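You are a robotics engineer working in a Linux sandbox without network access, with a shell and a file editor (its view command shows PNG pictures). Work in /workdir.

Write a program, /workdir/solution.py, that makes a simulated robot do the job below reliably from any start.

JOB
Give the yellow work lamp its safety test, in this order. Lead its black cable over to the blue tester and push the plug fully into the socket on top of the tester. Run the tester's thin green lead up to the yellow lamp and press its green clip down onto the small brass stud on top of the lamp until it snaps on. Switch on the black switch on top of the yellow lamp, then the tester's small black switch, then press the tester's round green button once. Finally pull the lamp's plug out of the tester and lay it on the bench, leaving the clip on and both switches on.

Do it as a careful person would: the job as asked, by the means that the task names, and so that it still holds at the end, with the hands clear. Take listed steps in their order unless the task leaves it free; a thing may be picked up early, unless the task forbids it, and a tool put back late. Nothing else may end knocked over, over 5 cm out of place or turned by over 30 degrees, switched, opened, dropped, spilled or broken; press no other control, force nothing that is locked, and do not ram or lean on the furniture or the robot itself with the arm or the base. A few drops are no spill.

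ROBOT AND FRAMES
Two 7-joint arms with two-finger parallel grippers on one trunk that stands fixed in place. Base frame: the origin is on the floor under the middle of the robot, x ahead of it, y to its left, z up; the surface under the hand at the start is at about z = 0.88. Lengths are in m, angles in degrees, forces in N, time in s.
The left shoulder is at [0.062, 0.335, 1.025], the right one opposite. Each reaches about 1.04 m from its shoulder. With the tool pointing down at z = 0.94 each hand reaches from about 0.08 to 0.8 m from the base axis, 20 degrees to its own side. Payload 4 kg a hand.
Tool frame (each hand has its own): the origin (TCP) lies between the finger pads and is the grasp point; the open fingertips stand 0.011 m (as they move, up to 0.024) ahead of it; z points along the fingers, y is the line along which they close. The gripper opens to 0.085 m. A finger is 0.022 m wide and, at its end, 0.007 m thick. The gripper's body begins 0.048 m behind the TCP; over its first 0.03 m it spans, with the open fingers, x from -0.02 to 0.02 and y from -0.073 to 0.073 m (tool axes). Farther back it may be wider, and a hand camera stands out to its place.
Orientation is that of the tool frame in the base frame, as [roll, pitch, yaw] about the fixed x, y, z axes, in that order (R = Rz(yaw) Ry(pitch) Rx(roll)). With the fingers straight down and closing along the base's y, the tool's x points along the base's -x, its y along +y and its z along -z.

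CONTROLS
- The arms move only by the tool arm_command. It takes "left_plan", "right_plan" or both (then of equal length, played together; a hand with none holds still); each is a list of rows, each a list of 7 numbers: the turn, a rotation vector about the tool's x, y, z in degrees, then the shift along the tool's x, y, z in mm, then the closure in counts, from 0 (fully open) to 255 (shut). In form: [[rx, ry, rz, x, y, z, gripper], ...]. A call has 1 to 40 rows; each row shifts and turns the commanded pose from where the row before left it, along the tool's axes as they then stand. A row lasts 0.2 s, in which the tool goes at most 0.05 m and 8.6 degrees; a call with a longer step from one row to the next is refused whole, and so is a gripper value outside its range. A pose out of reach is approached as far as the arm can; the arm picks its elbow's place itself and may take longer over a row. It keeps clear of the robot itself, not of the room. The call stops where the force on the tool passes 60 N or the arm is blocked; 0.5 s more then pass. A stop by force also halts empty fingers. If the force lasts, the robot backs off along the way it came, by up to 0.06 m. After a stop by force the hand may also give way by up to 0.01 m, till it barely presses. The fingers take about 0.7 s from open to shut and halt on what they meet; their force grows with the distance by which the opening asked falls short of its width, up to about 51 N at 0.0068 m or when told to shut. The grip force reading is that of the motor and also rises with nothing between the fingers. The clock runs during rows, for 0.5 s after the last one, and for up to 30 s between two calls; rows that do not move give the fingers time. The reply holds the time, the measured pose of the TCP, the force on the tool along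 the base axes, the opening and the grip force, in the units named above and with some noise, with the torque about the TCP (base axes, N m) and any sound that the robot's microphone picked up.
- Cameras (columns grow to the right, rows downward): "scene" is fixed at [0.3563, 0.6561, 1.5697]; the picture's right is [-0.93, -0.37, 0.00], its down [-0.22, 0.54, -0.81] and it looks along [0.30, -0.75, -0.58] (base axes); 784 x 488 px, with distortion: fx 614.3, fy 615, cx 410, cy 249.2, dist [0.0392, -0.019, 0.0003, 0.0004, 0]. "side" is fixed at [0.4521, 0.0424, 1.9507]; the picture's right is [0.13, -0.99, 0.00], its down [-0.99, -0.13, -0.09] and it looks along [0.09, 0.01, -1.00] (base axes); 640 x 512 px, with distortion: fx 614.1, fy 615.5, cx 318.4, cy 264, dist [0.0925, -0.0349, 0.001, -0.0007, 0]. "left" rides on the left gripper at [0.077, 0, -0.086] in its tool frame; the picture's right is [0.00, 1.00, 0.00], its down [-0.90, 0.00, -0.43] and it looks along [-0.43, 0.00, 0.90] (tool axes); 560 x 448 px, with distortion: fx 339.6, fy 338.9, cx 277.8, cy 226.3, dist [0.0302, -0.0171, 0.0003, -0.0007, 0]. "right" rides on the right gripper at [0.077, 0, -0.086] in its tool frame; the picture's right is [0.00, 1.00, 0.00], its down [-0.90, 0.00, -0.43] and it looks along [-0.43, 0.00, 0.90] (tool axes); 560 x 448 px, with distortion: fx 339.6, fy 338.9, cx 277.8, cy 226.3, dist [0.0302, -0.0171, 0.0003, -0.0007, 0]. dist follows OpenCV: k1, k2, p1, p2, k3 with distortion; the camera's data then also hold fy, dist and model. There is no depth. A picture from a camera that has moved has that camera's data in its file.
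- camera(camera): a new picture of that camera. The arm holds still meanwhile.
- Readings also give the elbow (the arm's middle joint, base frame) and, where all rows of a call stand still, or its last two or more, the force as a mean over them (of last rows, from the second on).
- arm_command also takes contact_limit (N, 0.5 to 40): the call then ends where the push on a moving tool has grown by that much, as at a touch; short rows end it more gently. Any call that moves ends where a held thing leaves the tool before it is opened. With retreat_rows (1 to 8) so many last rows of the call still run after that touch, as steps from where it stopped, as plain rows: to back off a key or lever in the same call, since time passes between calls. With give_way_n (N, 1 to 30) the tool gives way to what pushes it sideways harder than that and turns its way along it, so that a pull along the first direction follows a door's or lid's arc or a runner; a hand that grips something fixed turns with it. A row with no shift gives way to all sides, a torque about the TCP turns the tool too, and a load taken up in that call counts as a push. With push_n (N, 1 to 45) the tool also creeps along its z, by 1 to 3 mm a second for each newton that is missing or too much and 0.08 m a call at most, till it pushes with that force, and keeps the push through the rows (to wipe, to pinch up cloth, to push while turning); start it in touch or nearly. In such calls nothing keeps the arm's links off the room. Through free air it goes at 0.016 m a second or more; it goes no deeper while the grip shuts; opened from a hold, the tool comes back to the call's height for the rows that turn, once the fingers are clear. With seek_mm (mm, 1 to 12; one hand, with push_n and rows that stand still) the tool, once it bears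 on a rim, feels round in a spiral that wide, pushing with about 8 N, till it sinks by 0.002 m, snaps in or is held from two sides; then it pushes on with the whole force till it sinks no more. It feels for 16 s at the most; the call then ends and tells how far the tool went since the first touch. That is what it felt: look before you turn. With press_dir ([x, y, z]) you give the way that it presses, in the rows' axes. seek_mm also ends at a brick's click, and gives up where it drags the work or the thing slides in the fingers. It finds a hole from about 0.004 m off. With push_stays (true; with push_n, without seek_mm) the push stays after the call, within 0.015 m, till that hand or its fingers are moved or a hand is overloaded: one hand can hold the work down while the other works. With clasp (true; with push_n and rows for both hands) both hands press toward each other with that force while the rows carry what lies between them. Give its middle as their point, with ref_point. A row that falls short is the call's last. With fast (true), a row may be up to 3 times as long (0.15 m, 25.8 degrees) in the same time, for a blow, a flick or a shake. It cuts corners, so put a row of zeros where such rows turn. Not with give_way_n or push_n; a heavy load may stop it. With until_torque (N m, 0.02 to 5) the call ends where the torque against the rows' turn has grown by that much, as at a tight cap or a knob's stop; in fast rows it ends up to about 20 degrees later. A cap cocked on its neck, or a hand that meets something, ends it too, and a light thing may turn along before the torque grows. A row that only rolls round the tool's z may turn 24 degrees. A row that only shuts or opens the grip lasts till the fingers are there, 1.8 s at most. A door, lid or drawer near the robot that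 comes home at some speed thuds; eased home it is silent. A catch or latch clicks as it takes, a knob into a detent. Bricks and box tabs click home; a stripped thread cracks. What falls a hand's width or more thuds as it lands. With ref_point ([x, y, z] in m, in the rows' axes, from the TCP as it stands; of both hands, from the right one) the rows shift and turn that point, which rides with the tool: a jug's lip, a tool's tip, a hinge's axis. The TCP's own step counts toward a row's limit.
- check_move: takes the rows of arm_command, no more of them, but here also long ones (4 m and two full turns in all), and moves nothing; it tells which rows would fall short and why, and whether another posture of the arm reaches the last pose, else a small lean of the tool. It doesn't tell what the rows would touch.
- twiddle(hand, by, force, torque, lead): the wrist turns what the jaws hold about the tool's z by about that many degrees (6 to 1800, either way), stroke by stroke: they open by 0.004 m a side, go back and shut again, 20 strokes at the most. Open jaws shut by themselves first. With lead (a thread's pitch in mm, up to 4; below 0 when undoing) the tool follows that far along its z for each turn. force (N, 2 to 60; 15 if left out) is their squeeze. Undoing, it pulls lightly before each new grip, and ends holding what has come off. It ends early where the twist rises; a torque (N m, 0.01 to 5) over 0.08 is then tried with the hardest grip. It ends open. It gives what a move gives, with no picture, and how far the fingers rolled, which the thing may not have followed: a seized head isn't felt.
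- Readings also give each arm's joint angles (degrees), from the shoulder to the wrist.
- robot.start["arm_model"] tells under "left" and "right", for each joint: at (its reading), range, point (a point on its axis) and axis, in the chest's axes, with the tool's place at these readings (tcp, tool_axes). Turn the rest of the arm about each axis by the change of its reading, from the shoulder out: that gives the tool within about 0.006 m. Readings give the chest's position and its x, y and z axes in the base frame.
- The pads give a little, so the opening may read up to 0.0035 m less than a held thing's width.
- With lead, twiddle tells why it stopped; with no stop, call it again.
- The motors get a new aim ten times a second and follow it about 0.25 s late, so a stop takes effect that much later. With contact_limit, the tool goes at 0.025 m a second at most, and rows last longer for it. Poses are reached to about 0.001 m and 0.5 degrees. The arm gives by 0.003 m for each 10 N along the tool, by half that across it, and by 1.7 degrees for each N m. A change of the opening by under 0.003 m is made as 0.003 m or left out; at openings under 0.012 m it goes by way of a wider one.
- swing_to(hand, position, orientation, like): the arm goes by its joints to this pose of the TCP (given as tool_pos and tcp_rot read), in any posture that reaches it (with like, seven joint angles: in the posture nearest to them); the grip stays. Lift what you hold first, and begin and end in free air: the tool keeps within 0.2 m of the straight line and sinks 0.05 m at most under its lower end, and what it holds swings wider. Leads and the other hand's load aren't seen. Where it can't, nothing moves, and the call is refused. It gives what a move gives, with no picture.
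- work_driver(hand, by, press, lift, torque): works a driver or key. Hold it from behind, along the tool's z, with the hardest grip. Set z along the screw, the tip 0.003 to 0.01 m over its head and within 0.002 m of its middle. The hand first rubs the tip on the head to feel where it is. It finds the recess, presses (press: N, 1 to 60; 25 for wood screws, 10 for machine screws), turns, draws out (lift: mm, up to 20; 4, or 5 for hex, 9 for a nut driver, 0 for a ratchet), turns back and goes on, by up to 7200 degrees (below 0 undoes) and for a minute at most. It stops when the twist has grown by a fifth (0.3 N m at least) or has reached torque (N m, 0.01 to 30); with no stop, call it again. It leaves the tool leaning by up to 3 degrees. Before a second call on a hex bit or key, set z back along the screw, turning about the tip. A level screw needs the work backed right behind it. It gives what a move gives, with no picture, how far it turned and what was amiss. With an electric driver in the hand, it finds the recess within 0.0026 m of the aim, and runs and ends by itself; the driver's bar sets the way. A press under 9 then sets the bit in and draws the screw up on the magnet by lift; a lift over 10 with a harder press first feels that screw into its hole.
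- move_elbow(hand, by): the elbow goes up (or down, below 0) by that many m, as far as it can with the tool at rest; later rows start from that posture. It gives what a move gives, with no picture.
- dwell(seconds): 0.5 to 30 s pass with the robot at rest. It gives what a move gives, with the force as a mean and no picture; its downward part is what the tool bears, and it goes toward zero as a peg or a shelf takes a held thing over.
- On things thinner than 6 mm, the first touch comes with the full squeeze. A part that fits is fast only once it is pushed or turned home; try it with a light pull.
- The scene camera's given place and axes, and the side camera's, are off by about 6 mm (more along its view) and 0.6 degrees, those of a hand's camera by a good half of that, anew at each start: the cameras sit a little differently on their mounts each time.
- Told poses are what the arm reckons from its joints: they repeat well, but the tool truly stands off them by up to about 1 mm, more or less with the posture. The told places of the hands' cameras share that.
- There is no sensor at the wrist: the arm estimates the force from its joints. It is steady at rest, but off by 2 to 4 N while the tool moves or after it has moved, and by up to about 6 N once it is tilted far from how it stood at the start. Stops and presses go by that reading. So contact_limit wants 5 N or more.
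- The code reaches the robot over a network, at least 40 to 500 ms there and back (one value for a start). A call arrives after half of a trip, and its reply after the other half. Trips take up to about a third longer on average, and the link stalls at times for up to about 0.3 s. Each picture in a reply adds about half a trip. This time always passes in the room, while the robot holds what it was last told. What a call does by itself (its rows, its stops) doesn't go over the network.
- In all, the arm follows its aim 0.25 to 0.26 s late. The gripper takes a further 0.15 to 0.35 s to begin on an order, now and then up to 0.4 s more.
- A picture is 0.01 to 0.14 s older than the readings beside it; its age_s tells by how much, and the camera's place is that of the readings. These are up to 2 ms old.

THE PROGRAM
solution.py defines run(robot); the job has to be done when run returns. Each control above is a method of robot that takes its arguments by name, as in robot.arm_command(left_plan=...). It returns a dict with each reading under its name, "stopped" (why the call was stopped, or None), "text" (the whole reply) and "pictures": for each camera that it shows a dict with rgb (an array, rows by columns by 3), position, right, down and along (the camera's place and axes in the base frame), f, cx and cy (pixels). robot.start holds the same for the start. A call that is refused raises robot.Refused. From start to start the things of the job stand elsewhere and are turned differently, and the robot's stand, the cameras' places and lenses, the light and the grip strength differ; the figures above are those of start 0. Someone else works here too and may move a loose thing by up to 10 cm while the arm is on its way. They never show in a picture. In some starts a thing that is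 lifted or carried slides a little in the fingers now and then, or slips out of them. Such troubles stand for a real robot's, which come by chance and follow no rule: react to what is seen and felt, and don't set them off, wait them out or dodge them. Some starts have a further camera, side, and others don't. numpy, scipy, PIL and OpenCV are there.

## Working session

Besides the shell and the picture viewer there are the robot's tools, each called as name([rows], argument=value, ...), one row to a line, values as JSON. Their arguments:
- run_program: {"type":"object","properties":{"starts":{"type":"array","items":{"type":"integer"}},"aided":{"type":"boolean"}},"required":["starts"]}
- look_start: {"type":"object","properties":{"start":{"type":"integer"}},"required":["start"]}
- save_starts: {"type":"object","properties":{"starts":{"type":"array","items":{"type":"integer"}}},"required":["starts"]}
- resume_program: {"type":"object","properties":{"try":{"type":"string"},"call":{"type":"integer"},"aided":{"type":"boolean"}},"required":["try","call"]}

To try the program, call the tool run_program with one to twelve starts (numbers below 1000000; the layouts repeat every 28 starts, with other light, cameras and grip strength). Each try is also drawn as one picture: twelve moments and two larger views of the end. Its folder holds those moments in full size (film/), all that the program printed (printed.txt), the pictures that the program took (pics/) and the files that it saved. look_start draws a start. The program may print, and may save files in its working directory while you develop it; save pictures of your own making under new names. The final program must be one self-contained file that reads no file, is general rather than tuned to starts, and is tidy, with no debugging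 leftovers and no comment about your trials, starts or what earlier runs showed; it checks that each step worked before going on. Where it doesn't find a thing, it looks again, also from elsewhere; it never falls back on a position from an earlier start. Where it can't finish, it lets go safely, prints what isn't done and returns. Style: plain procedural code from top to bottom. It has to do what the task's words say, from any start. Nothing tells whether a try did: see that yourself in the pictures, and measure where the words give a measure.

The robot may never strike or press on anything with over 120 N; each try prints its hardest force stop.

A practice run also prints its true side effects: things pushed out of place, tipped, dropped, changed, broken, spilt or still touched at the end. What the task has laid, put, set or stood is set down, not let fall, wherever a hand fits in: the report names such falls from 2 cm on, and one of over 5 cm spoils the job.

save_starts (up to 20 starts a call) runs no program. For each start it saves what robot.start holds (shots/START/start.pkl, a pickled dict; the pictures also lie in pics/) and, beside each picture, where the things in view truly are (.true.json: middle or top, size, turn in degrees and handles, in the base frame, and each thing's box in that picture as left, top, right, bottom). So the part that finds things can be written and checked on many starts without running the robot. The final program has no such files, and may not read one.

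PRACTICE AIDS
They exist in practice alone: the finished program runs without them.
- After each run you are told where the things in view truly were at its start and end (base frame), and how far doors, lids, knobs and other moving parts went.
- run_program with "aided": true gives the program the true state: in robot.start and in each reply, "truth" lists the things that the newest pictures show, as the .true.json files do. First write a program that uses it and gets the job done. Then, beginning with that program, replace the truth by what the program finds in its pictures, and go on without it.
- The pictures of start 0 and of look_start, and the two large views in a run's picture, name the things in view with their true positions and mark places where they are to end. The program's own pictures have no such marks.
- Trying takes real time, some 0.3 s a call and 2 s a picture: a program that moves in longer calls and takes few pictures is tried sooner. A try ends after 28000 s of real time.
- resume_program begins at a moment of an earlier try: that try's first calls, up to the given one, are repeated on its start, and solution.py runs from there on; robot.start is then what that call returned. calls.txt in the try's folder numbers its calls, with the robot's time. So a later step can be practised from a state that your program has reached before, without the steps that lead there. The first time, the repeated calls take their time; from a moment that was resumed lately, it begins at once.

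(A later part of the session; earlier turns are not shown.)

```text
start 487: the program ran to its end; ended at 332 s after 166 calls; force stops 0; side effects: none; picture: runs/061_start487/film.png
truly, at the start (base frame, m): yellow task lamp plug middle [0.918, -0.083, 0.902], turned -173.0 degrees; test outlet on top of the appliance tester middle [0.65, -0.245, 0.958], turned 90.0 degrees; yellow task lamp middle [0.882, 0.081, 0.967], turned 83.0 degrees; yellow task lamp switch middle [0.887, 0.081, 1.06], turned to -0.0 degrees (shut 0.0, open 60.0); appliance tester power switch middle [0.615, -0.085, 0.95], turned to -0.0 degrees (shut 0.0, open 60.0); appliance tester test button middle [0.62, -0.14, 0.944], slid to -0.0 (shut 0.0, open 0.004); white flex offcut middle [0.432, -0.025, 0.883]; voltage pen switch middle [0.467, -0.382, 0.908], turned to -0.0 degrees (shut 0.0, open 60.0); earth test lead middle [0.509, -0.084, 0.883]
truly, at the end (base frame, m): yellow task lamp plug middle [0.884, -0.069, 0.898], turned -76.0 degrees; test outlet on top of the appliance tester middle [0.65, -0.245, 0.958], turned 90.0 degrees; yellow task lamp middle [0.884, 0.08, 0.967], turned 95.0 degrees; yellow task lamp switch middle [0.879, 0.08, 1.06], turned to 60.0 degrees (shut 0.0, open 60.0); appliance tester power switch middle [0.625, -0.085, 0.95], turned to 60.0 degrees (shut 0.0, open 60.0); appliance tester test button middle [0.62, -0.14, 0.944], slid to -0.0 (shut 0.0, open 0.004); red task lamp switch middle [0.695, 0.38, 1.06], turned to -0.0 degrees (shut 0.0, open 60.0); voltage pen switch middle [0.467, -0.382, 0.908], turned to -0.0 degrees (shut 0.0, open 60.0); voltage pen middle [0.458, -0.435, 0.891], turned 170.0 degrees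; red task lamp middle [0.7, 0.38, 0.967], turned -90.0 degrees; ceiling rose middle [0.81, 0.36, 1.467], turned -89.0 degrees; cross screwdriver middle [0.803, -0.3, 1.465], turned -92.0 degrees; ceiling rose middle [0.81, 0.26, 1.467], turned -89.0 degrees; box of cable clips middle [0.797, -0.491, 1.472], turned -92.0 degrees
truly, parts that move: yellow task lamp switch turns from 0 (shut) to 60 (open) degrees: -0 at the start, -0 to 60 on the way, 60 at the end; appliance tester power switch turns from 0 (shut) to 60 (open) degrees: -0 at the start, -0 to 60 on the way, 60 at the end; appliance tester test button slides from 0 (shut) to 4 (open) mm: -0 at the start, -0 to 3.3 on the way, -0 at the end; voltage pen switch turns from 0 (shut) to 60 (open) degrees: -0 at the start, -0 to -0 on the way, -0 at the end; red task lamp switch turns from 0 (shut) to 60 (open) degrees: -0 at the start, -0 to -0 on the way, -0 at the end; electrician bench second drawer slides from 0 (shut) to 340 (open) mm: 0 at the start, 0 to 0 on the way, 0 at the end; electrician bench first drawer slides from 0 (shut) to 340 (open) mm: 0 at the start, 0 to 0 on the way, 0 at the end
Done: find the tester and the lamp
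Done: plug the lamp into the tester
Done: keep both switches off till the clip is on
Done: snap the clip onto the stud
Done: keep both switches off till their turn
Done: switch the lamp on
Done: switch the tester on
Done: press the test button
Done: unplug the lamp and lay the plug on the bench
Done: see that the clip and both switches are still on

start 491: the program ran to its end; ended at 397 s after 197 calls; force stops 0; side effects: none; picture: runs/061_start491/film.png
truly, at the start (base frame, m): yellow task lamp plug middle [0.796, 0.187, 0.902], turned -40.0 degrees; test outlet on top of the appliance tester middle [0.6, -0.245, 0.958], turned 90.0 degrees; yellow task lamp middle [0.718, 0.075, 0.967], turned 167.0 degrees; yellow task lamp switch middle [0.719, 0.08, 1.06], turned to -0.0 degrees (shut 0.0, open 60.0); appliance tester power switch middle [0.565, -0.085, 0.95], turned to -0.0 degrees (shut 0.0, open 60.0); appliance tester test button middle [0.57, -0.14, 0.944], slid to -0.0 (shut 0.0, open 0.004); voltage pen switch middle [0.417, -0.383, 0.908], turned to -0.0 degrees (shut 0.0, open 60.0); voltage pen middle [0.407, -0.435, 0.891], turned 170.0 degrees; red task lamp switch middle [0.645, 0.38, 1.06], turned to -0.0 degrees (shut 0.0, open 60.0); red task lamp middle [0.65, 0.38, 0.967], turned -90.0 degrees; heat gun dial middle [0.505, -0.65, 1.095], turned to 0.0 degrees (shut 0.0, open 120.0); earth test lead middle [0.459, -0.084, 0.883]; green earth clip middle [0.52, 0.07, 0.897], turned -90.0 degrees; white flex offcut middle [0.382, -0.025, 0.883]; electrician bench second drawer middle [0.526, -0.362, 0.762], slid to 0.0 (shut 0.0, open 0.34); electrician bench first drawer middle [0.526, 0.159, 0.762], slid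 to 0.0 (shut 0.0, open 0.34)
truly, at the end (base frame, m): yellow task lamp plug middle [0.758, -0.093, 0.907], turned -8.0 degrees; test outlet on top of the appliance tester middle [0.6, -0.245, 0.958], turned 90.0 degrees; yellow task lamp middle [0.719, 0.074, 0.967], turned -178.0 degrees; yellow task lamp switch middle [0.72, 0.069, 1.06], turned to 60.0 degrees (shut 0.0, open 60.0); appliance tester power switch middle [0.575, -0.085, 0.95], turned to 60.0 degrees (shut 0.0, open 60.0); appliance tester test button middle [0.57, -0.14, 0.944], slid to -0.0 (shut 0.0, open 0.004); red task lamp switch middle [0.645, 0.38, 1.06], turned to -0.0 degrees (shut 0.0, open 60.0); heat gun dial middle [0.505, -0.65, 1.095], turned to 0.0 degrees (shut 0.0, open 120.0); voltage pen switch middle [0.417, -0.383, 0.908], turned to -0.0 degrees (shut 0.0, open 60.0); red task lamp middle [0.65, 0.38, 0.967], turned -90.0 degrees; voltage pen middle [0.407, -0.435, 0.891], turned 170.0 degrees; ceiling rose middle [0.76, 0.36, 1.467], turned -89.0 degrees; ceiling rose middle [0.76, 0.26, 1.467], turned -89.0 degrees; green earth clip middle [0.679, 0.072, 1.071], turned -58.0 degrees; ceiling rose middle [0.76, 0.16, 1.467], turned -88.0 degrees
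truly, parts that move: yellow task lamp switch turns from 0 (shut) to 60 (open) degrees: -0 at the start, -0 to 60 on the way, 60 at the end; appliance tester power switch turns from 0 (shut) to 60 (open) degrees: -0 at the start, -0 to 60 on the way, 60 at the end; appliance tester test button slides from 0 (shut) to 4 (open) mm: -0 at the start, -0 to 3.6 on the way, -0 at the end; voltage pen switch turns from 0 (shut) to 60 (open) degrees: -0 at the start, -0 to -0 on the way, -0 at the end; red task lamp switch turns from 0 (shut) to 60 (open) degrees: -0 at the start, -0 to -0 on the way, -0 at the end; heat gun dial turns from 0 (shut) to 120 (open) degrees: 0 at the start, 0 to 0 on the way, 0 at the end; electrician bench second drawer slides from 0 (shut) to 340 (open) mm: 0 at the start, 0 to 0 on the way, 0 at the end; electrician bench first drawer slides from 0 (shut) to 340 (open) mm: 0 at the start, 0 to 0 on the way, 0 at the end
Done: find the tester and the lamp
Done: plug the lamp into the tester
Done: keep both switches off till the clip is on
Done: snap the clip onto the stud
Done: keep both switches off till their turn
Done: switch the lamp on
Done: switch the tester on
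Done: press the test button
Done: unplug the lamp and lay the plug on the bench
Done: see that the clip and both switches are still on

start 492: the program ran to its end; ended at 320 s after 153 calls; force stops 0; side effects: none; picture: runs/061_start492/film.png
truly, at the start (base frame, m): yellow task lamp plug middle [0.748, 0.105, 0.902], turned 11.0 degrees; test outlet on top of the appliance tester middle [0.65, -0.195, 0.958], turned 90.0 degrees; yellow task lamp middle [0.867, 0.073, 0.967], turned 110.0 degrees; yellow task lamp switch middle [0.872, 0.075, 1.06], turned to -0.0 degrees (shut 0.0, open 60.0); appliance tester power switch middle [0.615, -0.035, 0.95], turned to -0.0 degrees (shut 0.0, open 60.0); appliance tester test button middle [0.62, -0.09, 0.944], slid to -0.0 (shut 0.0, open 0.004); red task lamp switch middle [0.695, 0.43, 1.06], turned to -0.0 degrees (shut 0.0, open 60.0); green earth clip middle [0.57, 0.12, 0.897], turned -90.0 degrees; red task lamp middle [0.7, 0.43, 0.967], turned -90.0 degrees; white flex offcut middle [0.432, 0.025, 0.883]; voltage pen switch middle [0.467, -0.333, 0.908], turned to -0.0 degrees (shut 0.0, open 60.0); electrician bench first drawer middle [0.576, 0.209, 0.762], slid to 0.0 (shut 0.0, open 0.34)
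truly, at the end (base frame, m): yellow task lamp plug middle [0.829, -0.08, 0.898], turned 100.0 degrees; test outlet on top of the appliance tester middle [0.65, -0.195, 0.958], turned 90.0 degrees; yellow task lamp middle [0.865, 0.077, 0.967], turned 123.0 degrees; yellow task lamp switch middle [0.861, 0.074, 1.06], turned to 60.0 degrees (shut 0.0, open 60.0); appliance tester power switch middle [0.625, -0.035, 0.95], turned to 60.0 degrees (shut 0.0, open 60.0); appliance tester test button middle [0.62, -0.09, 0.944], slid to -0.0 (shut 0.0, open 0.004); heat gun dial middle [0.555, -0.6, 1.095], turned to 0.0 degrees (shut 0.0, open 120.0); red task lamp switch middle [0.695, 0.43, 1.06], turned to -0.0 degrees (shut 0.0, open 60.0); voltage pen switch middle [0.467, -0.333, 0.908], turned to -0.0 degrees (shut 0.0, open 60.0); voltage pen middle [0.457, -0.385, 0.891], turned 170.0 degrees; red task lamp middle [0.7, 0.43, 0.967], turned -90.0 degrees; cross screwdriver middle [0.803, -0.25, 1.465], turned -92.0 degrees
truly, parts that move: yellow task lamp switch turns from 0 (shut) to 60 (open) degrees: -0 at the start, -0 to 60 on the way, 60 at the end; appliance tester power switch turns from 0 (shut) to 60 (open) degrees: -0 at the start, -0 to 60 on the way, 60 at the end; appliance tester test button slides from 0 (shut) to 4 (open) mm: -0 at the start, -0 to 3.3 on the way, -0 at the end; red task lamp switch turns from 0 (shut) to 60 (open) degrees: -0 at the start, -0 to -0 on the way, -0 at the end; voltage pen switch turns from 0 (shut) to 60 (open) degrees: -0 at the start, -0 to -0 on the way, -0 at the end; electrician bench first drawer slides from 0 (shut) to 340 (open) mm: 0 at the start, 0 to 0 on the way, 0 at the end; electrician bench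 second drawer slides from 0 (shut) to 340 (open) mm: 0 at the start, 0 to 0 on the way, 0 at the end; heat gun dial turns from 0 (shut) to 120 (open) degrees: 0 at the start, 0 to 0 on the way, 0 at the end
Done: find the tester and the lamp
Done: plug the lamp into the tester
Done: keep both switches off till the clip is on
Done: snap the clip onto the stud
Done: keep both switches off till their turn
Done: switch the lamp on
Done: switch the tester on
Done: press the test button
Done: unplug the lamp and lay the plug on the bench
Done: see that the clip and both switches are still on

start 495: the program ran to its end; ended at 823 s after 396 calls; force stops 0; side effects: none; picture: runs/061_start495/film.png
truly, at the start (base frame, m): yellow task lamp plug middle [0.792, 0.241, 0.902], turned 73.0 degrees; test outlet on top of the appliance tester middle [0.55, -0.195, 0.958], turned 90.0 degrees; yellow task lamp middle [0.746, 0.103, 0.967], turned -162.0 degrees; yellow task lamp switch middle [0.744, 0.108, 1.06], turned to -0.0 degrees (shut 0.0, open 60.0); appliance tester power switch middle [0.515, -0.035, 0.95], turned to -0.0 degrees (shut 0.0, open 60.0); appliance tester test button middle [0.52, -0.09, 0.944], slid to -0.0 (shut 0.0, open 0.004); voltage pen switch middle [0.367, -0.333, 0.908], turned to -0.0 degrees (shut 0.0, open 60.0); voltage pen middle [0.357, -0.385, 0.891], turned 170.0 degrees; heat gun dial middle [0.455, -0.6, 1.095], turned to 0.0 degrees (shut 0.0, open 120.0); electrician bench second drawer middle [0.476, -0.312, 0.762], slid to 0.0 (shut 0.0, open 0.34); earth test lead middle [0.409, -0.034, 0.883]; heat gun lead middle [0.712, -0.528, 1.041]; green earth clip middle [0.47, 0.12, 0.897], turned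 -90.0 degrees; ceiling rose middle [0.71, 0.21, 1.467], turned -88.0 degrees; white flex offcut middle [0.332, 0.025, 0.883]; red task lamp switch middle [0.595, 0.43, 1.06], turned to -0.0 degrees (shut 0.0, open 60.0)
truly, at the end (base frame, m): yellow task lamp plug middle [0.416, 0.018, 0.902], turned -162.0 degrees; test outlet on top of the appliance tester middle [0.55, -0.195, 0.958], turned 90.0 degrees; yellow task lamp middle [0.746, 0.103, 0.967], turned -162.0 degrees; yellow task lamp switch middle [0.744, 0.108, 1.06], turned to -0.0 degrees (shut 0.0, open 60.0); appliance tester power switch middle [0.515, -0.035, 0.95], turned to -0.0 degrees (shut 0.0, open 60.0); appliance tester test button middle [0.52, -0.09, 0.944], slid to -0.0 (shut 0.0, open 0.004); red task lamp switch middle [0.595, 0.43, 1.06], turned to -0.0 degrees (shut 0.0, open 60.0); heat gun dial middle [0.455, -0.6, 1.095], turned to 0.0 degrees (shut 0.0, open 120.0); ceiling rose middle [0.71, 0.31, 1.467], turned -89.0 degrees; ceiling rose middle [0.71, 0.41, 1.467], turned -89.0 degrees; red task lamp middle [0.6, 0.43, 0.967], turned -90.0 degrees; cross screwdriver middle [0.703, -0.25, 1.465], turned -92.0 degrees; voltage pen switch middle [0.367, -0.333, 0.908], turned to -0.0 degrees (shut 0.0, open 60.0); ceiling rose middle [0.71, 0.21, 1.467], turned -88.0 degrees; voltage pen middle [0.357, -0.385, 0.891], turned 170.0 degrees; heat gun lead middle [0.712, -0.528, 1.041]
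truly, parts that move: yellow task lamp switch turns from 0 (shut) to 60 (open) degrees: -0 at the start, -0 to -0 on the way, -0 at the end; appliance tester power switch turns from 0 (shut) to 60 (open) degrees: -0 at the start, -0 to -0 on the way, -0 at the end; appliance tester test button slides from 0 (shut) to 4 (open) mm: -0 at the start, -0 to -0 on the way, -0 at the end; voltage pen switch turns from 0 (shut) to 60 (open) degrees: -0 at the start, -0 to -0 on the way, -0 at the end; heat gun dial turns from 0 (shut) to 120 (open) degrees: 0 at the start, 0 to 0 on the way, 0 at the end; electrician bench second drawer slides from 0 (shut) to 340 (open) mm: 0 at the start, 0 to 0 on the way, 0 at the end; red task lamp switch turns from 0 (shut) to 60 (open) degrees: -0 at the start, -0 to -0 on the way, -0 at the end; electrician bench first drawer slides from 0 (shut) to 340 (open) mm: 0 at the start, 0 to 0 on the way, 0 at the end
Done: find the tester and the lamp
Not done: plug the lamp into the tester
Not done: keep both switches off till the clip is on
Not done: snap the clip onto the stud
Not done: keep both switches off till their turn
Not done: switch the lamp on
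Not done: switch the tester on
Not done: press the test button
Not done: unplug the lamp and lay the plug on the bench
Not done: see that the clip and both switches are still on

start 496: the program ran to its end; ended at 1989 s after 775 calls; force stops 0; side effects: none; picture: runs/061_start496/film.png
truly, at the start (base frame, m): yellow task lamp plug middle [0.742, 0.139, 0.898], turned -145.0 degrees; test outlet on top of the appliance tester middle [0.55, -0.245, 0.958], turned 90.0 degrees; yellow task lamp middle [0.765, 0.007, 0.967], turned -55.0 degrees; yellow task lamp switch middle [0.761, 0.004, 1.06], turned to -0.0 degrees (shut 0.0, open 60.0); appliance tester power switch middle [0.515, -0.085, 0.95], turned to -0.0 degrees (shut 0.0, open 60.0); appliance tester test button middle [0.52, -0.14, 0.944], slid to -0.0 (shut 0.0, open 0.004); red task lamp switch middle [0.595, 0.38, 1.06], turned to -0.0 degrees (shut 0.0, open 60.0); red task lamp middle [0.6, 0.38, 0.967], turned -90.0 degrees; green earth clip middle [0.47, 0.07, 0.897], turned -90.0 degrees; earth test lead middle [0.409, -0.084, 0.883]; white flex offcut middle [0.332, -0.025, 0.883]; electrician bench first drawer middle [0.476, 0.159, 0.762], slid to 0.0 (shut 0.0, open 0.34); yellow task lamp lead middle [0.695, 0.136, 0.92]; voltage pen switch middle [0.367, -0.383, 0.908], turned to -0.0 degrees (shut 0.0, open 60.0); red task lamp lead middle [0.747, 0.319, 0.899]
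truly, at the end (base frame, m): yellow task lamp plug middle [0.598, -0.018, 0.902], turned 167.0 degrees; test outlet on top of the appliance tester middle [0.55, -0.245, 0.958], turned 90.0 degrees; yellow task lamp middle [0.742, -0.018, 0.967], turned -30.0 degrees; yellow task lamp switch middle [0.74, -0.022, 1.06], turned to -0.0 degrees (shut 0.0, open 60.0); appliance tester power switch middle [0.515, -0.085, 0.95], turned to -0.0 degrees (shut 0.0, open 60.0); appliance tester test button middle [0.52, -0.14, 0.944], slid to -0.0 (shut 0.0, open 0.004); red task lamp switch middle [0.595, 0.38, 1.06], turned to -0.0 degrees (shut 0.0, open 60.0); heat gun dial middle [0.455, -0.65, 1.095], turned to 0.0 degrees (shut 0.0, open 120.0); ceiling rose middle [0.71, 0.36, 1.467], turned -89.0 degrees; red task lamp middle [0.6, 0.38, 0.967], turned -90.0 degrees; ceiling rose middle [0.71, 0.26, 1.467], turned -89.0 degrees; voltage pen switch middle [0.367, -0.383, 0.908], turned to -0.0 degrees (shut 0.0, open 60.0); voltage pen middle [0.357, -0.435, 0.891], turned 170.0 degrees; ceiling rose middle [0.71, 0.16, 1.467], turned -88.0 degrees; heat gun lead middle [0.712, -0.578, 1.041]; ceiling rose middle [0.808, 0.26, 1.467], turned -86.0 degrees
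truly, parts that move: yellow task lamp switch turns from 0 (shut) to 60 (open) degrees: -0 at the start, -0 to -0 on the way, -0 at the end; appliance tester power switch turns from 0 (shut) to 60 (open) degrees: -0 at the start, -0 to -0 on the way, -0 at the end; appliance tester test button slides from 0 (shut) to 4 (open) mm: -0 at the start, -0 to -0 on the way, -0 at the end; red task lamp switch turns from 0 (shut) to 60 (open) degrees: -0 at the start, -0 to -0 on the way, -0 at the end; electrician bench first drawer slides from 0 (shut) to 340 (open) mm: 0 at the start, 0 to 0 on the way, 0 at the end; voltage pen switch turns from 0 (shut) to 60 (open) degrees: -0 at the start, -0 to -0 on the way, -0 at the end; heat gun dial turns from 0 (shut) to 120 (open) degrees: 0 at the start, 0 to 0 on the way, 0 at the end; electrician bench second drawer slides from 0 (shut) to 340 (open) mm: 0 at the start, 0 to 0 on the way, 0 at the end
Done: find the tester and the lamp
Not done: plug the lamp into the tester
Not done: keep both switches off till the clip is on
Not done: snap the clip onto the stud
Not done: keep both switches off till their turn
Not done: switch the lamp on
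Not done: switch the tester on
Not done: press the test button
Not done: unplug the lamp and lay the plug on the bench
Not done: see that the clip and both switches are still on

start 498: the program ran to its end; ended at 273 s after 140 calls; force stops 0; side effects: none; picture: runs/061_start498/film.png
truly, at the start (base frame, m): yellow task lamp plug middle [0.833, -0.133, 0.902], turned -99.0 degrees; test outlet on top of the appliance tester middle [0.6, -0.195, 0.958], turned 90.0 degrees; yellow task lamp middle [0.846, 0.197, 0.967], turned -6.0 degrees; yellow task lamp switch middle [0.846, 0.192, 1.06], turned to -0.0 degrees (shut 0.0, open 60.0); appliance tester power switch middle [0.565, -0.035, 0.95], turned to -0.0 degrees (shut 0.0, open 60.0); appliance tester test button middle [0.57, -0.09, 0.944], slid to -0.0 (shut 0.0, open 0.004); voltage pen switch middle [0.417, -0.333, 0.908], turned to -0.0 degrees (shut 0.0, open 60.0); voltage pen middle [0.407, -0.385, 0.891], turned 170.0 degrees; red task lamp switch middle [0.645, 0.43, 1.06], turned to -0.0 degrees (shut 0.0, open 60.0); heat gun dial middle [0.505, -0.6, 1.095], turned to 0.0 degrees (shut 0.0, open 120.0); red task lamp middle [0.65, 0.43, 0.967], turned -90.0 degrees; green earth clip middle [0.52, 0.12, 0.897], turned -90.0 degrees; white flex offcut middle [0.382, 0.025, 0.883]; earth test lead middle [0.459, -0.034, 0.883]; electrician bench second drawer middle [0.526, -0.312, 0.762], slid to 0.0 (shut 0.0, open 0.34); electrician bench first drawer middle [0.526, 0.209, 0.762], slid to 0.0 (shut 0.0, open 0.34)
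truly, at the end (base frame, m): yellow task lamp plug middle [0.738, -0.029, 0.897], turned -72.0 degrees; test outlet on top of the appliance tester middle [0.6, -0.195, 0.958], turned 90.0 degrees; yellow task lamp middle [0.845, 0.196, 0.967], turned -6.0 degrees; yellow task lamp switch middle [0.846, 0.201, 1.06], turned to 60.0 degrees (shut 0.0, open 60.0); appliance tester power switch middle [0.575, -0.035, 0.95], turned to 60.0 degrees (shut 0.0, open 60.0); appliance tester test button middle [0.57, -0.09, 0.944], slid to -0.0 (shut 0.0, open 0.004); heat gun dial middle [0.505, -0.6, 1.095], turned to 0.0 degrees (shut 0.0, open 120.0); red task lamp switch middle [0.645, 0.43, 1.06], turned to -0.0 degrees (shut 0.0, open 60.0); voltage pen switch middle [0.417, -0.333, 0.908], turned to -0.0 degrees (shut 0.0, open 60.0); voltage pen middle [0.407, -0.385, 0.891], turned 170.0 degrees; red task lamp middle [0.65, 0.43, 0.967], turned -90.0 degrees; box of cable clips middle [0.747, -0.442, 1.472], turned -92.0 degrees; ceiling rose middle [0.76, 0.41, 1.467], turned -89.0 degrees; ceiling rose middle [0.76, 0.31, 1.467], turned -89.0 degrees; cross screwdriver middle [0.753, -0.25, 1.465], turned -92.0 degrees; ceiling rose middle [0.76, 0.21, 1.467], turned -88.0 degrees
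truly, parts that move: yellow task lamp switch turns from 0 (shut) to 60 (open) degrees: -0 at the start, -0 to 60 on the way, 60 at the end; appliance tester power switch turns from 0 (shut) to 60 (open) degrees: -0 at the start, -0 to 60 on the way, 60 at the end; appliance tester test button slides from 0 (shut) to 4 (open) mm: -0 at the start, -0 to 3.5 on the way, -0 at the end; voltage pen switch turns from 0 (shut) to 60 (open) degrees: -0 at the start, -0 to -0 on the way, -0 at the end; red task lamp switch turns from 0 (shut) to 60 (open) degrees: -0 at the start, -0 to -0 on the way, -0 at the end; heat gun dial turns from 0 (shut) to 120 (open) degrees: 0 at the start, 0 to 0 on the way, 0 at the end; electrician bench second drawer slides from 0 (shut) to 340 (open) mm: 0 at the start, 0 to 0 on the way, 0 at the end; electrician bench first drawer slides from 0 (shut) to 340 (open) mm: 0 at the start, 0 to 0 on the way, 0 at the end
Done: find the tester and the lamp
Done: plug the lamp into the tester
Done: keep both switches off till the clip is on
Done: snap the clip onto the stud
Done: keep both switches off till their turn
Done: switch the lamp on
Done: switch the tester on
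Done: press the test button
Done: unplug the lamp and lay the plug on the bench
Done: see that the clip and both switches are still on
```

```bash
cd /workdir; ls runs/061_start495/pics | wc -l; ls runs/061_start496/pics | wc -l; ls runs/061_start495/pics | tail -5; cat /tmp/span.py
```

```text
284
502
437_right.png
439_left.json
439_left.png
440_right.json
440_right.png
import sys,glob,os
from PIL import Image, ImageDraw
out=sys.argv[1]; cells=[]
for spec in sys.argv[2:]:
    run,a,b=spec.split(':'); d='runs/'+run
    cams=[l.split() for l in open(d+'/calls.txt') if l[0].isdigit() and l.split()[3]=='camera']
    pics=[p for p in sorted(glob.glob(d+'/pics/*.png')) if not os.path.basename(p).startswith('000')]
    sel=[(float(c[1]),p) for c,p in zip(cams,pics) if float(a)<=float(c[1])<=float(b)]
    surveys=[t for t,p in sel if 'scene' in p]
    cells+=[(run[-3:],t,p) for t,p in sel if 'scene' in p or not any(0<=t-s<16 for s in surveys)]
W,H,C=200,160,8
sheet=Image.new('RGB',(W*C,H*-(-len(cells)//C)))
for i,(r,t,p) in enumerate(cells):
    im=Image.open(p).convert('RGB').resize((W,H),Image.LANCZOS); D=ImageDraw.Draw(im); D.rectangle((0,0,92,12),fill=0); D.text((2,0),f'{r} {t:.0f}s {os.path.basename(p)[4:-4]}',fill=(0,255,255))
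    sheet.paste(im,(i%C*W,i//C*H))
sheet.save(out); print(len(cells))
```

View /workdir/runs/061_start495/film.png

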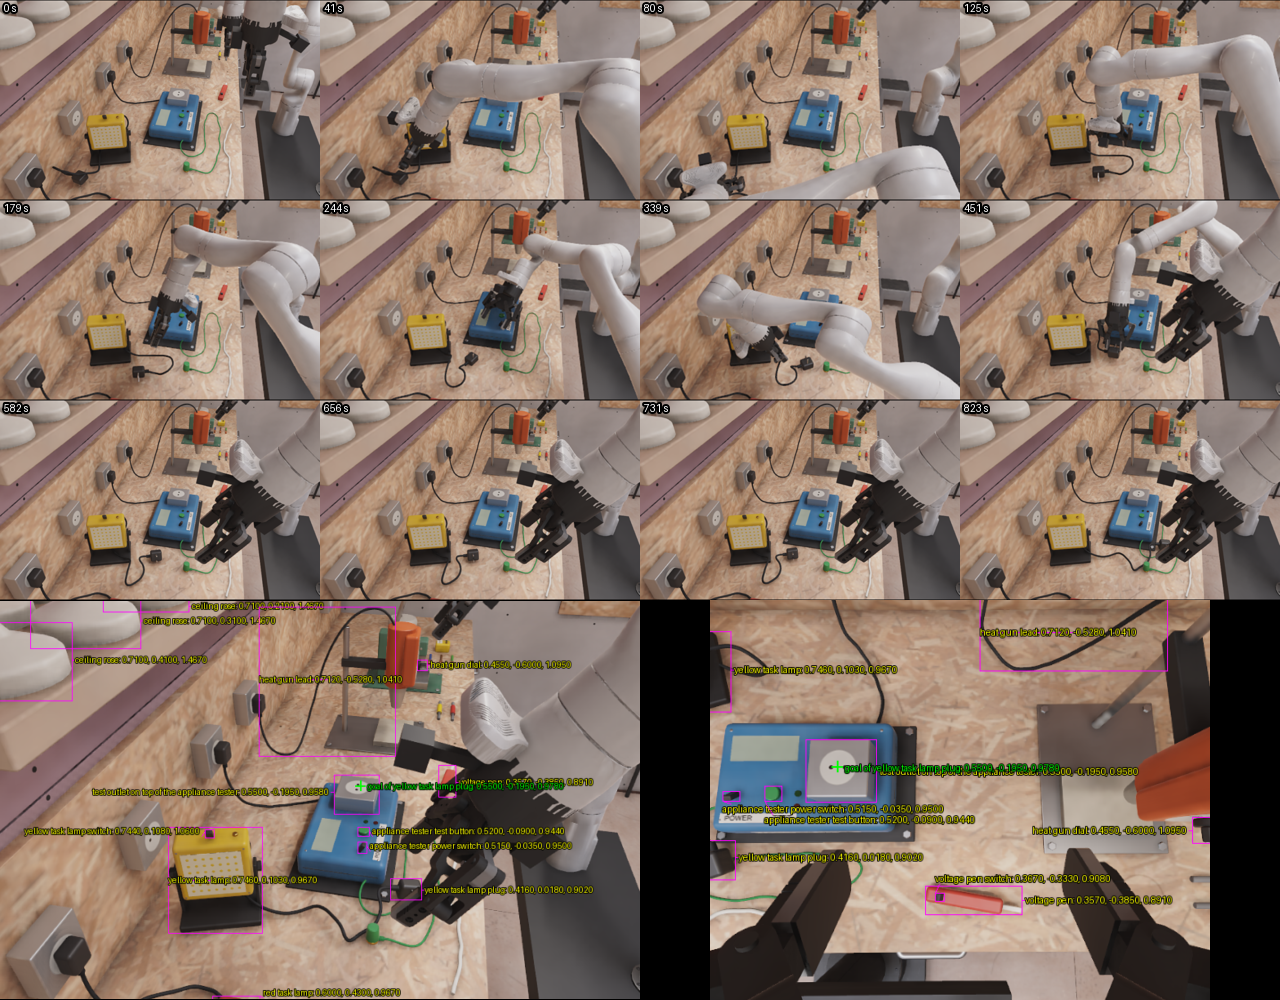

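View /workdir/runs/061_start496/film.png

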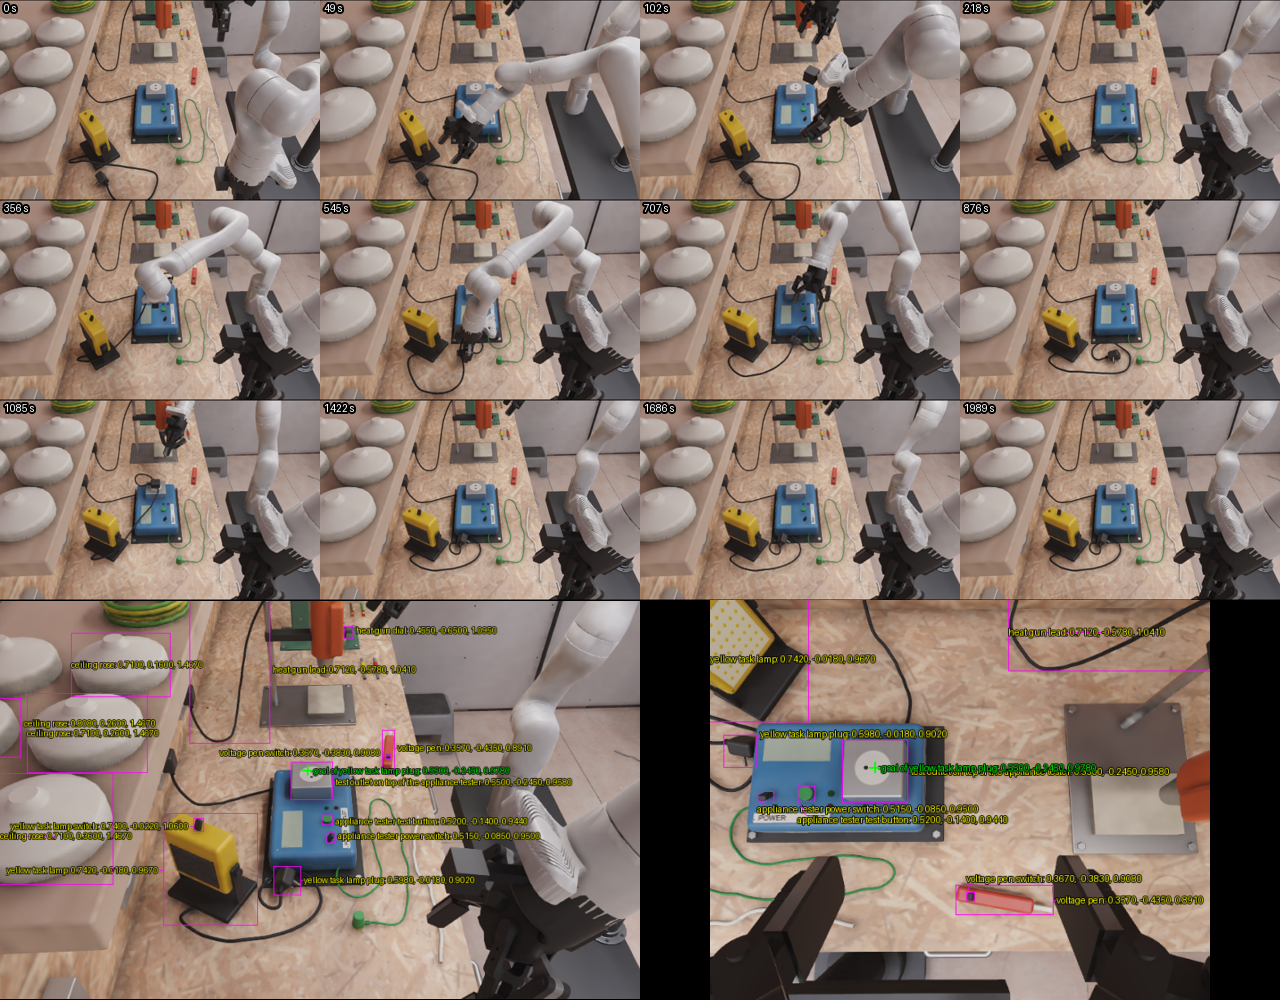

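```bash
cd /workdir; ls dev/parts; cmp solution.py dev/solution_059_clean.py && echo same; grep -n "def stand_plug_in_socket" -A75 dev/parts/80_steps.py
```

```text
00_head.py
10_geometry.py
20_arm.py
30_room.py
40_motion.py
50_camera.py
55_vision.py
60_find.py
70_carry.py
80_steps.py
99_run.py
same
97:def stand_plug_in_socket():
98-    for _ in range(12):
99-        if not find_loose("plug"):
100-            return False
101-        if plug_in_socket():
102-            return True
103-        hand = take_hold("plug", socket_goals())
104-        if hand and not insert_plug(hand):
105-            put_away(hand, "plug", socket_goals())
106-        elif hand and look_at_plug() and plug_in_socket():
107-            return True
108-    return False
109-
110-
111-def plug_in():
112-    """The plug is home once it snaps in. Where hard presses bring no snap, it is taken out for a new try."""
113-    for tries_left in (2, 1, 0):
114-        if not stand_plug_in_socket():
115-            return False
116-        for _ in range(2):
117-            if plug_in_socket() and not heard("snap"):
118-                press_on_plug()
119-                look_at_plug()
120-        if plug_in_socket() and (heard("snap") or not tries_left and above_home(known["plug"]) < 0.001):
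121-            known["plug"] = seated(known["plug"])
122-            return True
123-        if plug_in_socket() and tries_left:
124-            unplug(socket_goals())
125-    return False
126-
127-
128-def stud_goals():
129-    """The clip's poses on the stud; its lead had better leave toward the tester and clear of the switch."""
130-    home = placed(known["lamp"], CLIP_HOME)
131-    to_tester, to_switch = bearing(placed(known["tester"], LEAD_START) - home), bearing(-known["lamp"][:3, 0])
132-    leads = np.arange(0, 360, 20)
133-    costs = (wrapped(leads - to_tester) / 100) ** 2 + 2 * (np.abs(wrapped(leads - to_switch)) < 50)
134-    return [(frame(turn(UP, lead + 90), home), cost) for lead, cost in zip(leads, costs)]
135-
136-
137-def snap_clip(hand):
138-    """Takes the held clip to the stud and presses till it snaps."""
139-    for again in (False, True):
140-        suits = holds(hand) and known["firm"] and best_goal(hand, "clip", stud_goals()) is not None
141-        view = suits and check_lamp(hand, load_of("clip", known["hold"]))
142-        goal = carry_over(hand, "clip", stud_goals()) if view else None
143-        if goal is None:
144-            return False
145-        if again or known["taken from"][2, 2] < 0.5 or not check_hold(hand, "clip", [take_picture(hand)]):
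146-            check_hold_from_aside(hand, "clip")
147-        if not settle_at(hand, shifted(goal, 0.008 * UP) @ inverse(known["hold"])):
148-            return False
149-        listen()
150-        move(hand, shifted(aim(hand), -0.02 * UP), pace=0.002, contact_limit=6)
151-        touches = holds(hand) and abs(held_pose(hand)[2, 3] - goal[2, 3]) < 0.011
152-        if touches and not press_till_snap(hand, (18, 30)):
153-            press(hand, 20, seek_mm=4)
154-            press_till_snap(hand, (45,))
155-        if heard("snap"):
156-            known["clip"] = goal
157-            let_go(hand, BARREL + 0.016)
158-            return True
159-        move(hand, shifted(aim(hand), 0.03 * UP), pace=0.01)
160-        park(other_hand(hand))
161-    return False
162-
163-
164-def clip_is_on(view):
165-    pose, share = fit([view], SHAPES["clip"], known["clip"], (0.002, 0.002, 0.002, 2, 2, 20), (12, 8, 5, 3, 2))
166-    return share > 0.3 and distance_between(pose, known["clip"]) < 0.008
167-
168-
169-def clip_on():
170-    hand = nearer_hand(known["lamp"][:3, 3])
171-    park(other_hand(hand))
172-    check_lamp(hand)
```

```bash
cd /workdir; grep -n "def plug_in" -A70 dev/parts/80_steps.py; grep -n "def take_hold" -A70 dev/parts/70_carry.py; cat runs/061*495*/printed.txt | tail -20; cat runs/061*496*/printed.txt | tail -20
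```

```text
111:def plug_in():
112-    """The plug is home once it snaps in. Where hard presses bring no snap, it is taken out for a new try."""
113-    for tries_left in (2, 1, 0):
114-        if not stand_plug_in_socket():
115-            return False
116-        for _ in range(2):
117-            if plug_in_socket() and not heard("snap"):
118-                press_on_plug()
119-                look_at_plug()
120-        if plug_in_socket() and (heard("snap") or not tries_left and above_home(known["plug"]) < 0.001):
121-            known["plug"] = seated(known["plug"])
122-            return True
123-        if plug_in_socket() and tries_left:
124-            unplug(socket_goals())
125-    return False
126-
127-
128-def stud_goals():
129-    """The clip's poses on the stud; its lead had better leave toward the tester and clear of the switch."""
130-    home = placed(known["lamp"], CLIP_HOME)
131-    to_tester, to_switch = bearing(placed(known["tester"], LEAD_START) - home), bearing(-known["lamp"][:3, 0])
132-    leads = np.arange(0, 360, 20)
133-    costs = (wrapped(leads - to_tester) / 100) ** 2 + 2 * (np.abs(wrapped(leads - to_switch)) < 50)
134-    return [(frame(turn(UP, lead + 90), home), cost) for lead, cost in zip(leads, costs)]
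135-
136-
137-def snap_clip(hand):
138-    """Takes the held clip to the stud and presses till it snaps."""
139-    for again in (False, True):
140-        suits = holds(hand) and known["firm"] and best_goal(hand, "clip", stud_goals()) is not None
141-        view = suits and check_lamp(hand, load_of("clip", known["hold"]))
142-        goal = carry_over(hand, "clip", stud_goals()) if view else None
143-        if goal is None:
144-            return False
145-        if again or known["taken from"][2, 2] < 0.5 or not check_hold(hand, "clip", [take_picture(hand)]):
146-            check_hold_from_aside(hand, "clip")
147-        if not settle_at(hand, shifted(goal, 0.008 * UP) @ inverse(known["hold"])):
148-            return False
149-        listen()
150-        move(hand, shifted(aim(hand), -0.02 * UP), pace=0.002, contact_limit=6)
151-        touches = holds(hand) and abs(held_pose(hand)[2, 3] - goal[2, 3]) < 0.011
152-        if touches and not press_till_snap(hand, (18, 30)):
153-            press(hand, 20, seek_mm=4)
154-            press_till_snap(hand, (45,))
155-        if heard("snap"):
156-            known["clip"] = goal
157-            let_go(hand, BARREL + 0.016)
158-            return True
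159-        move(hand, shifted(aim(hand), 0.03 * UP), pace=0.01)
160-        park(other_hand(hand))
161-    return False
162-
163-
164-def clip_is_on(view):
165-    pose, share = fit([view], SHAPES["clip"], known["clip"], (0.002, 0.002, 0.002, 2, 2, 20), (12, 8, 5, 3, 2))
166-    return share > 0.3 and distance_between(pose, known["clip"]) < 0.008
167-
168-
169-def clip_on():
170-    hand = nearer_hand(known["lamp"][:3, 3])
171-    park(other_hand(hand))
172-    check_lamp(hand)
173-    for _ in range(8):
174-        if not find_loose("clip"):
175-            return False
176-        if heard("snap") and np.linalg.norm(known["clip"][:3, 3] - placed(known["lamp"], CLIP_HOME)) < 0.006:
177-            known["clip is on"] = True
178-            return True
179-        hand = take_hold("clip", stud_goals())
180-        if hand is None:
181-            continue
324:def take_hold(name, goals):
325-    """Grips the plug or the clip, fit for one of the goals or else for the bench; gives the hand, or None.
326-
327-    To a loose plug the hand comes down from above, so as not to sweep into a loop of its cable.
328-    """
329-    in_socket, plans = name == "plug" and plug_in_socket(), plan_carry(name, goals)
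330-    if not plans and not in_socket:
331-        nudge(name)
332-    for hand, grip, width in plans[:4]:
333-        pose = known[name] @ grip
334-        comes_shut = width not in (NECK, LEAD) and (in_socket or cable_in_jaws(pose, width + SPARE) > 0)
335-        if not (comes_shut and shut_empty(hand)):
336-            want_fingers(hand, width + SPARE)
337-        if distance_between(aim(other_hand(hand)), pose) < 0.35:
338-            park(other_hand(hand))
339-        if name == "plug" and not in_socket:
340-            travel(hand, shifted(backed(pose, 0.055), 0.07 * UP))
341-        arrived = travel(hand, backed(pose, 0.055))
342-        if arrived and in_socket:
343-            swing_elbow_in(hand)
344-        if arrived and close_on(hand, name, grip, width):
345-            return hand
346-        known["tried"].append((hand, pose))
347-        if arrived:
348-            break
349-    return None
350-
351-
352-def lift(hand):
353-    """Lifts what was just gripped back the way the fingers came; tells whether it came along."""
354-    out = shifted(backed(aim(hand), 0.03), 0.004 * UP)
355-    return move(hand, out, shifted(out, 0.02 * UP), pace=0.012) and holds(hand)
356-
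357-
358-def check_hold(hand, name, views):
359-    """Measures how the thing sits in the fingers, from views of this very moment; tells whether it has stayed put.
360-
361-    It can only slide along the pads.
362-    """
363-    colour, parts, floor = SHAPES[name]
364-    shape, tool = (colour, [placed(known["hold"], part) for part in parts], floor), measured(hand)
365-    pose, share = fit(views, shape, tool, (0.001, 0.0003, 0.001, 0.3, 1.5, 0.3), (10, 6, 3, 2))
366-    slid, slid_share = fit(views, shape, tool, (0.004, 0.0005, 0.004, 0.5, 4, 0.5), (30, 20, 12, 6, 3, 2))
367-    has_slid = slid_share > share + 0.15
368-    if max(share, slid_share) > 0.3:
369-        known["hold"] = inverse(tool) @ (slid if has_slid else pose) @ known["hold"]
370-    return share > 0.3 and not has_slid
371-
372-
373-def check_hold_from_aside(hand, name):
374-    """Measures how the thing sits in the fingers with the help of the other hand's camera."""
375-    closing = measured(hand)[:3, 1]
376-    side = look_at(other_hand(hand), held_pose(hand)[:3, 3], 0.24, lambda ways: 4 * (1 - np.abs(ways @ closing)))
377-    check_hold(hand, name, [view for view in (take_picture(hand), side) if view])
378-
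379-
380-def held_pose(hand):
381-    return measured(hand) @ known["hold"]
382-
383-
384-def carry(hand, name, goal):
385-    """Takes the held thing to a pose, keeping it low; tells whether it is there and still held."""
386-    def height(route):
387-        return 3 * max(0, route[:, 2, 3].max() - max(route[-1, 2, 3], aim(hand)[2, 3]))
388-
389-    tool, load = goal @ inverse(known["hold"]), load_of(name, known["hold"])
390-    return travel(hand, tool, load, pace=0.025, extra_cost=height) and holds(hand)
391-
392-
393-def carry_over(hand, name, goals):
394-    """Takes the held thing just over the best of the goals that there is a way to; gives that goal, or None."""
Done: find the tester and the lamp
Not done: plug the lamp into the tester
Not done: keep both switches off till the clip is on
Not done: snap the clip onto the stud
Not done: keep both switches off till their turn
Not done: switch the lamp on
Not done: switch the tester on
Not done: press the test button
Not done: unplug the lamp and lay the plug on the bench
Not done: see that the clip and both switches are still on
Done: find the tester and the lamp
Not done: plug the lamp into the tester
Not done: keep both switches off till the clip is on
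Not done: snap the clip onto the stud
Not done: keep both switches off till their turn
Not done: switch the lamp on
Not done: switch the tester on
Not done: press the test button
Not done: unplug the lamp and lay the plug on the bench
Not done: see that the clip and both switches are still on
```

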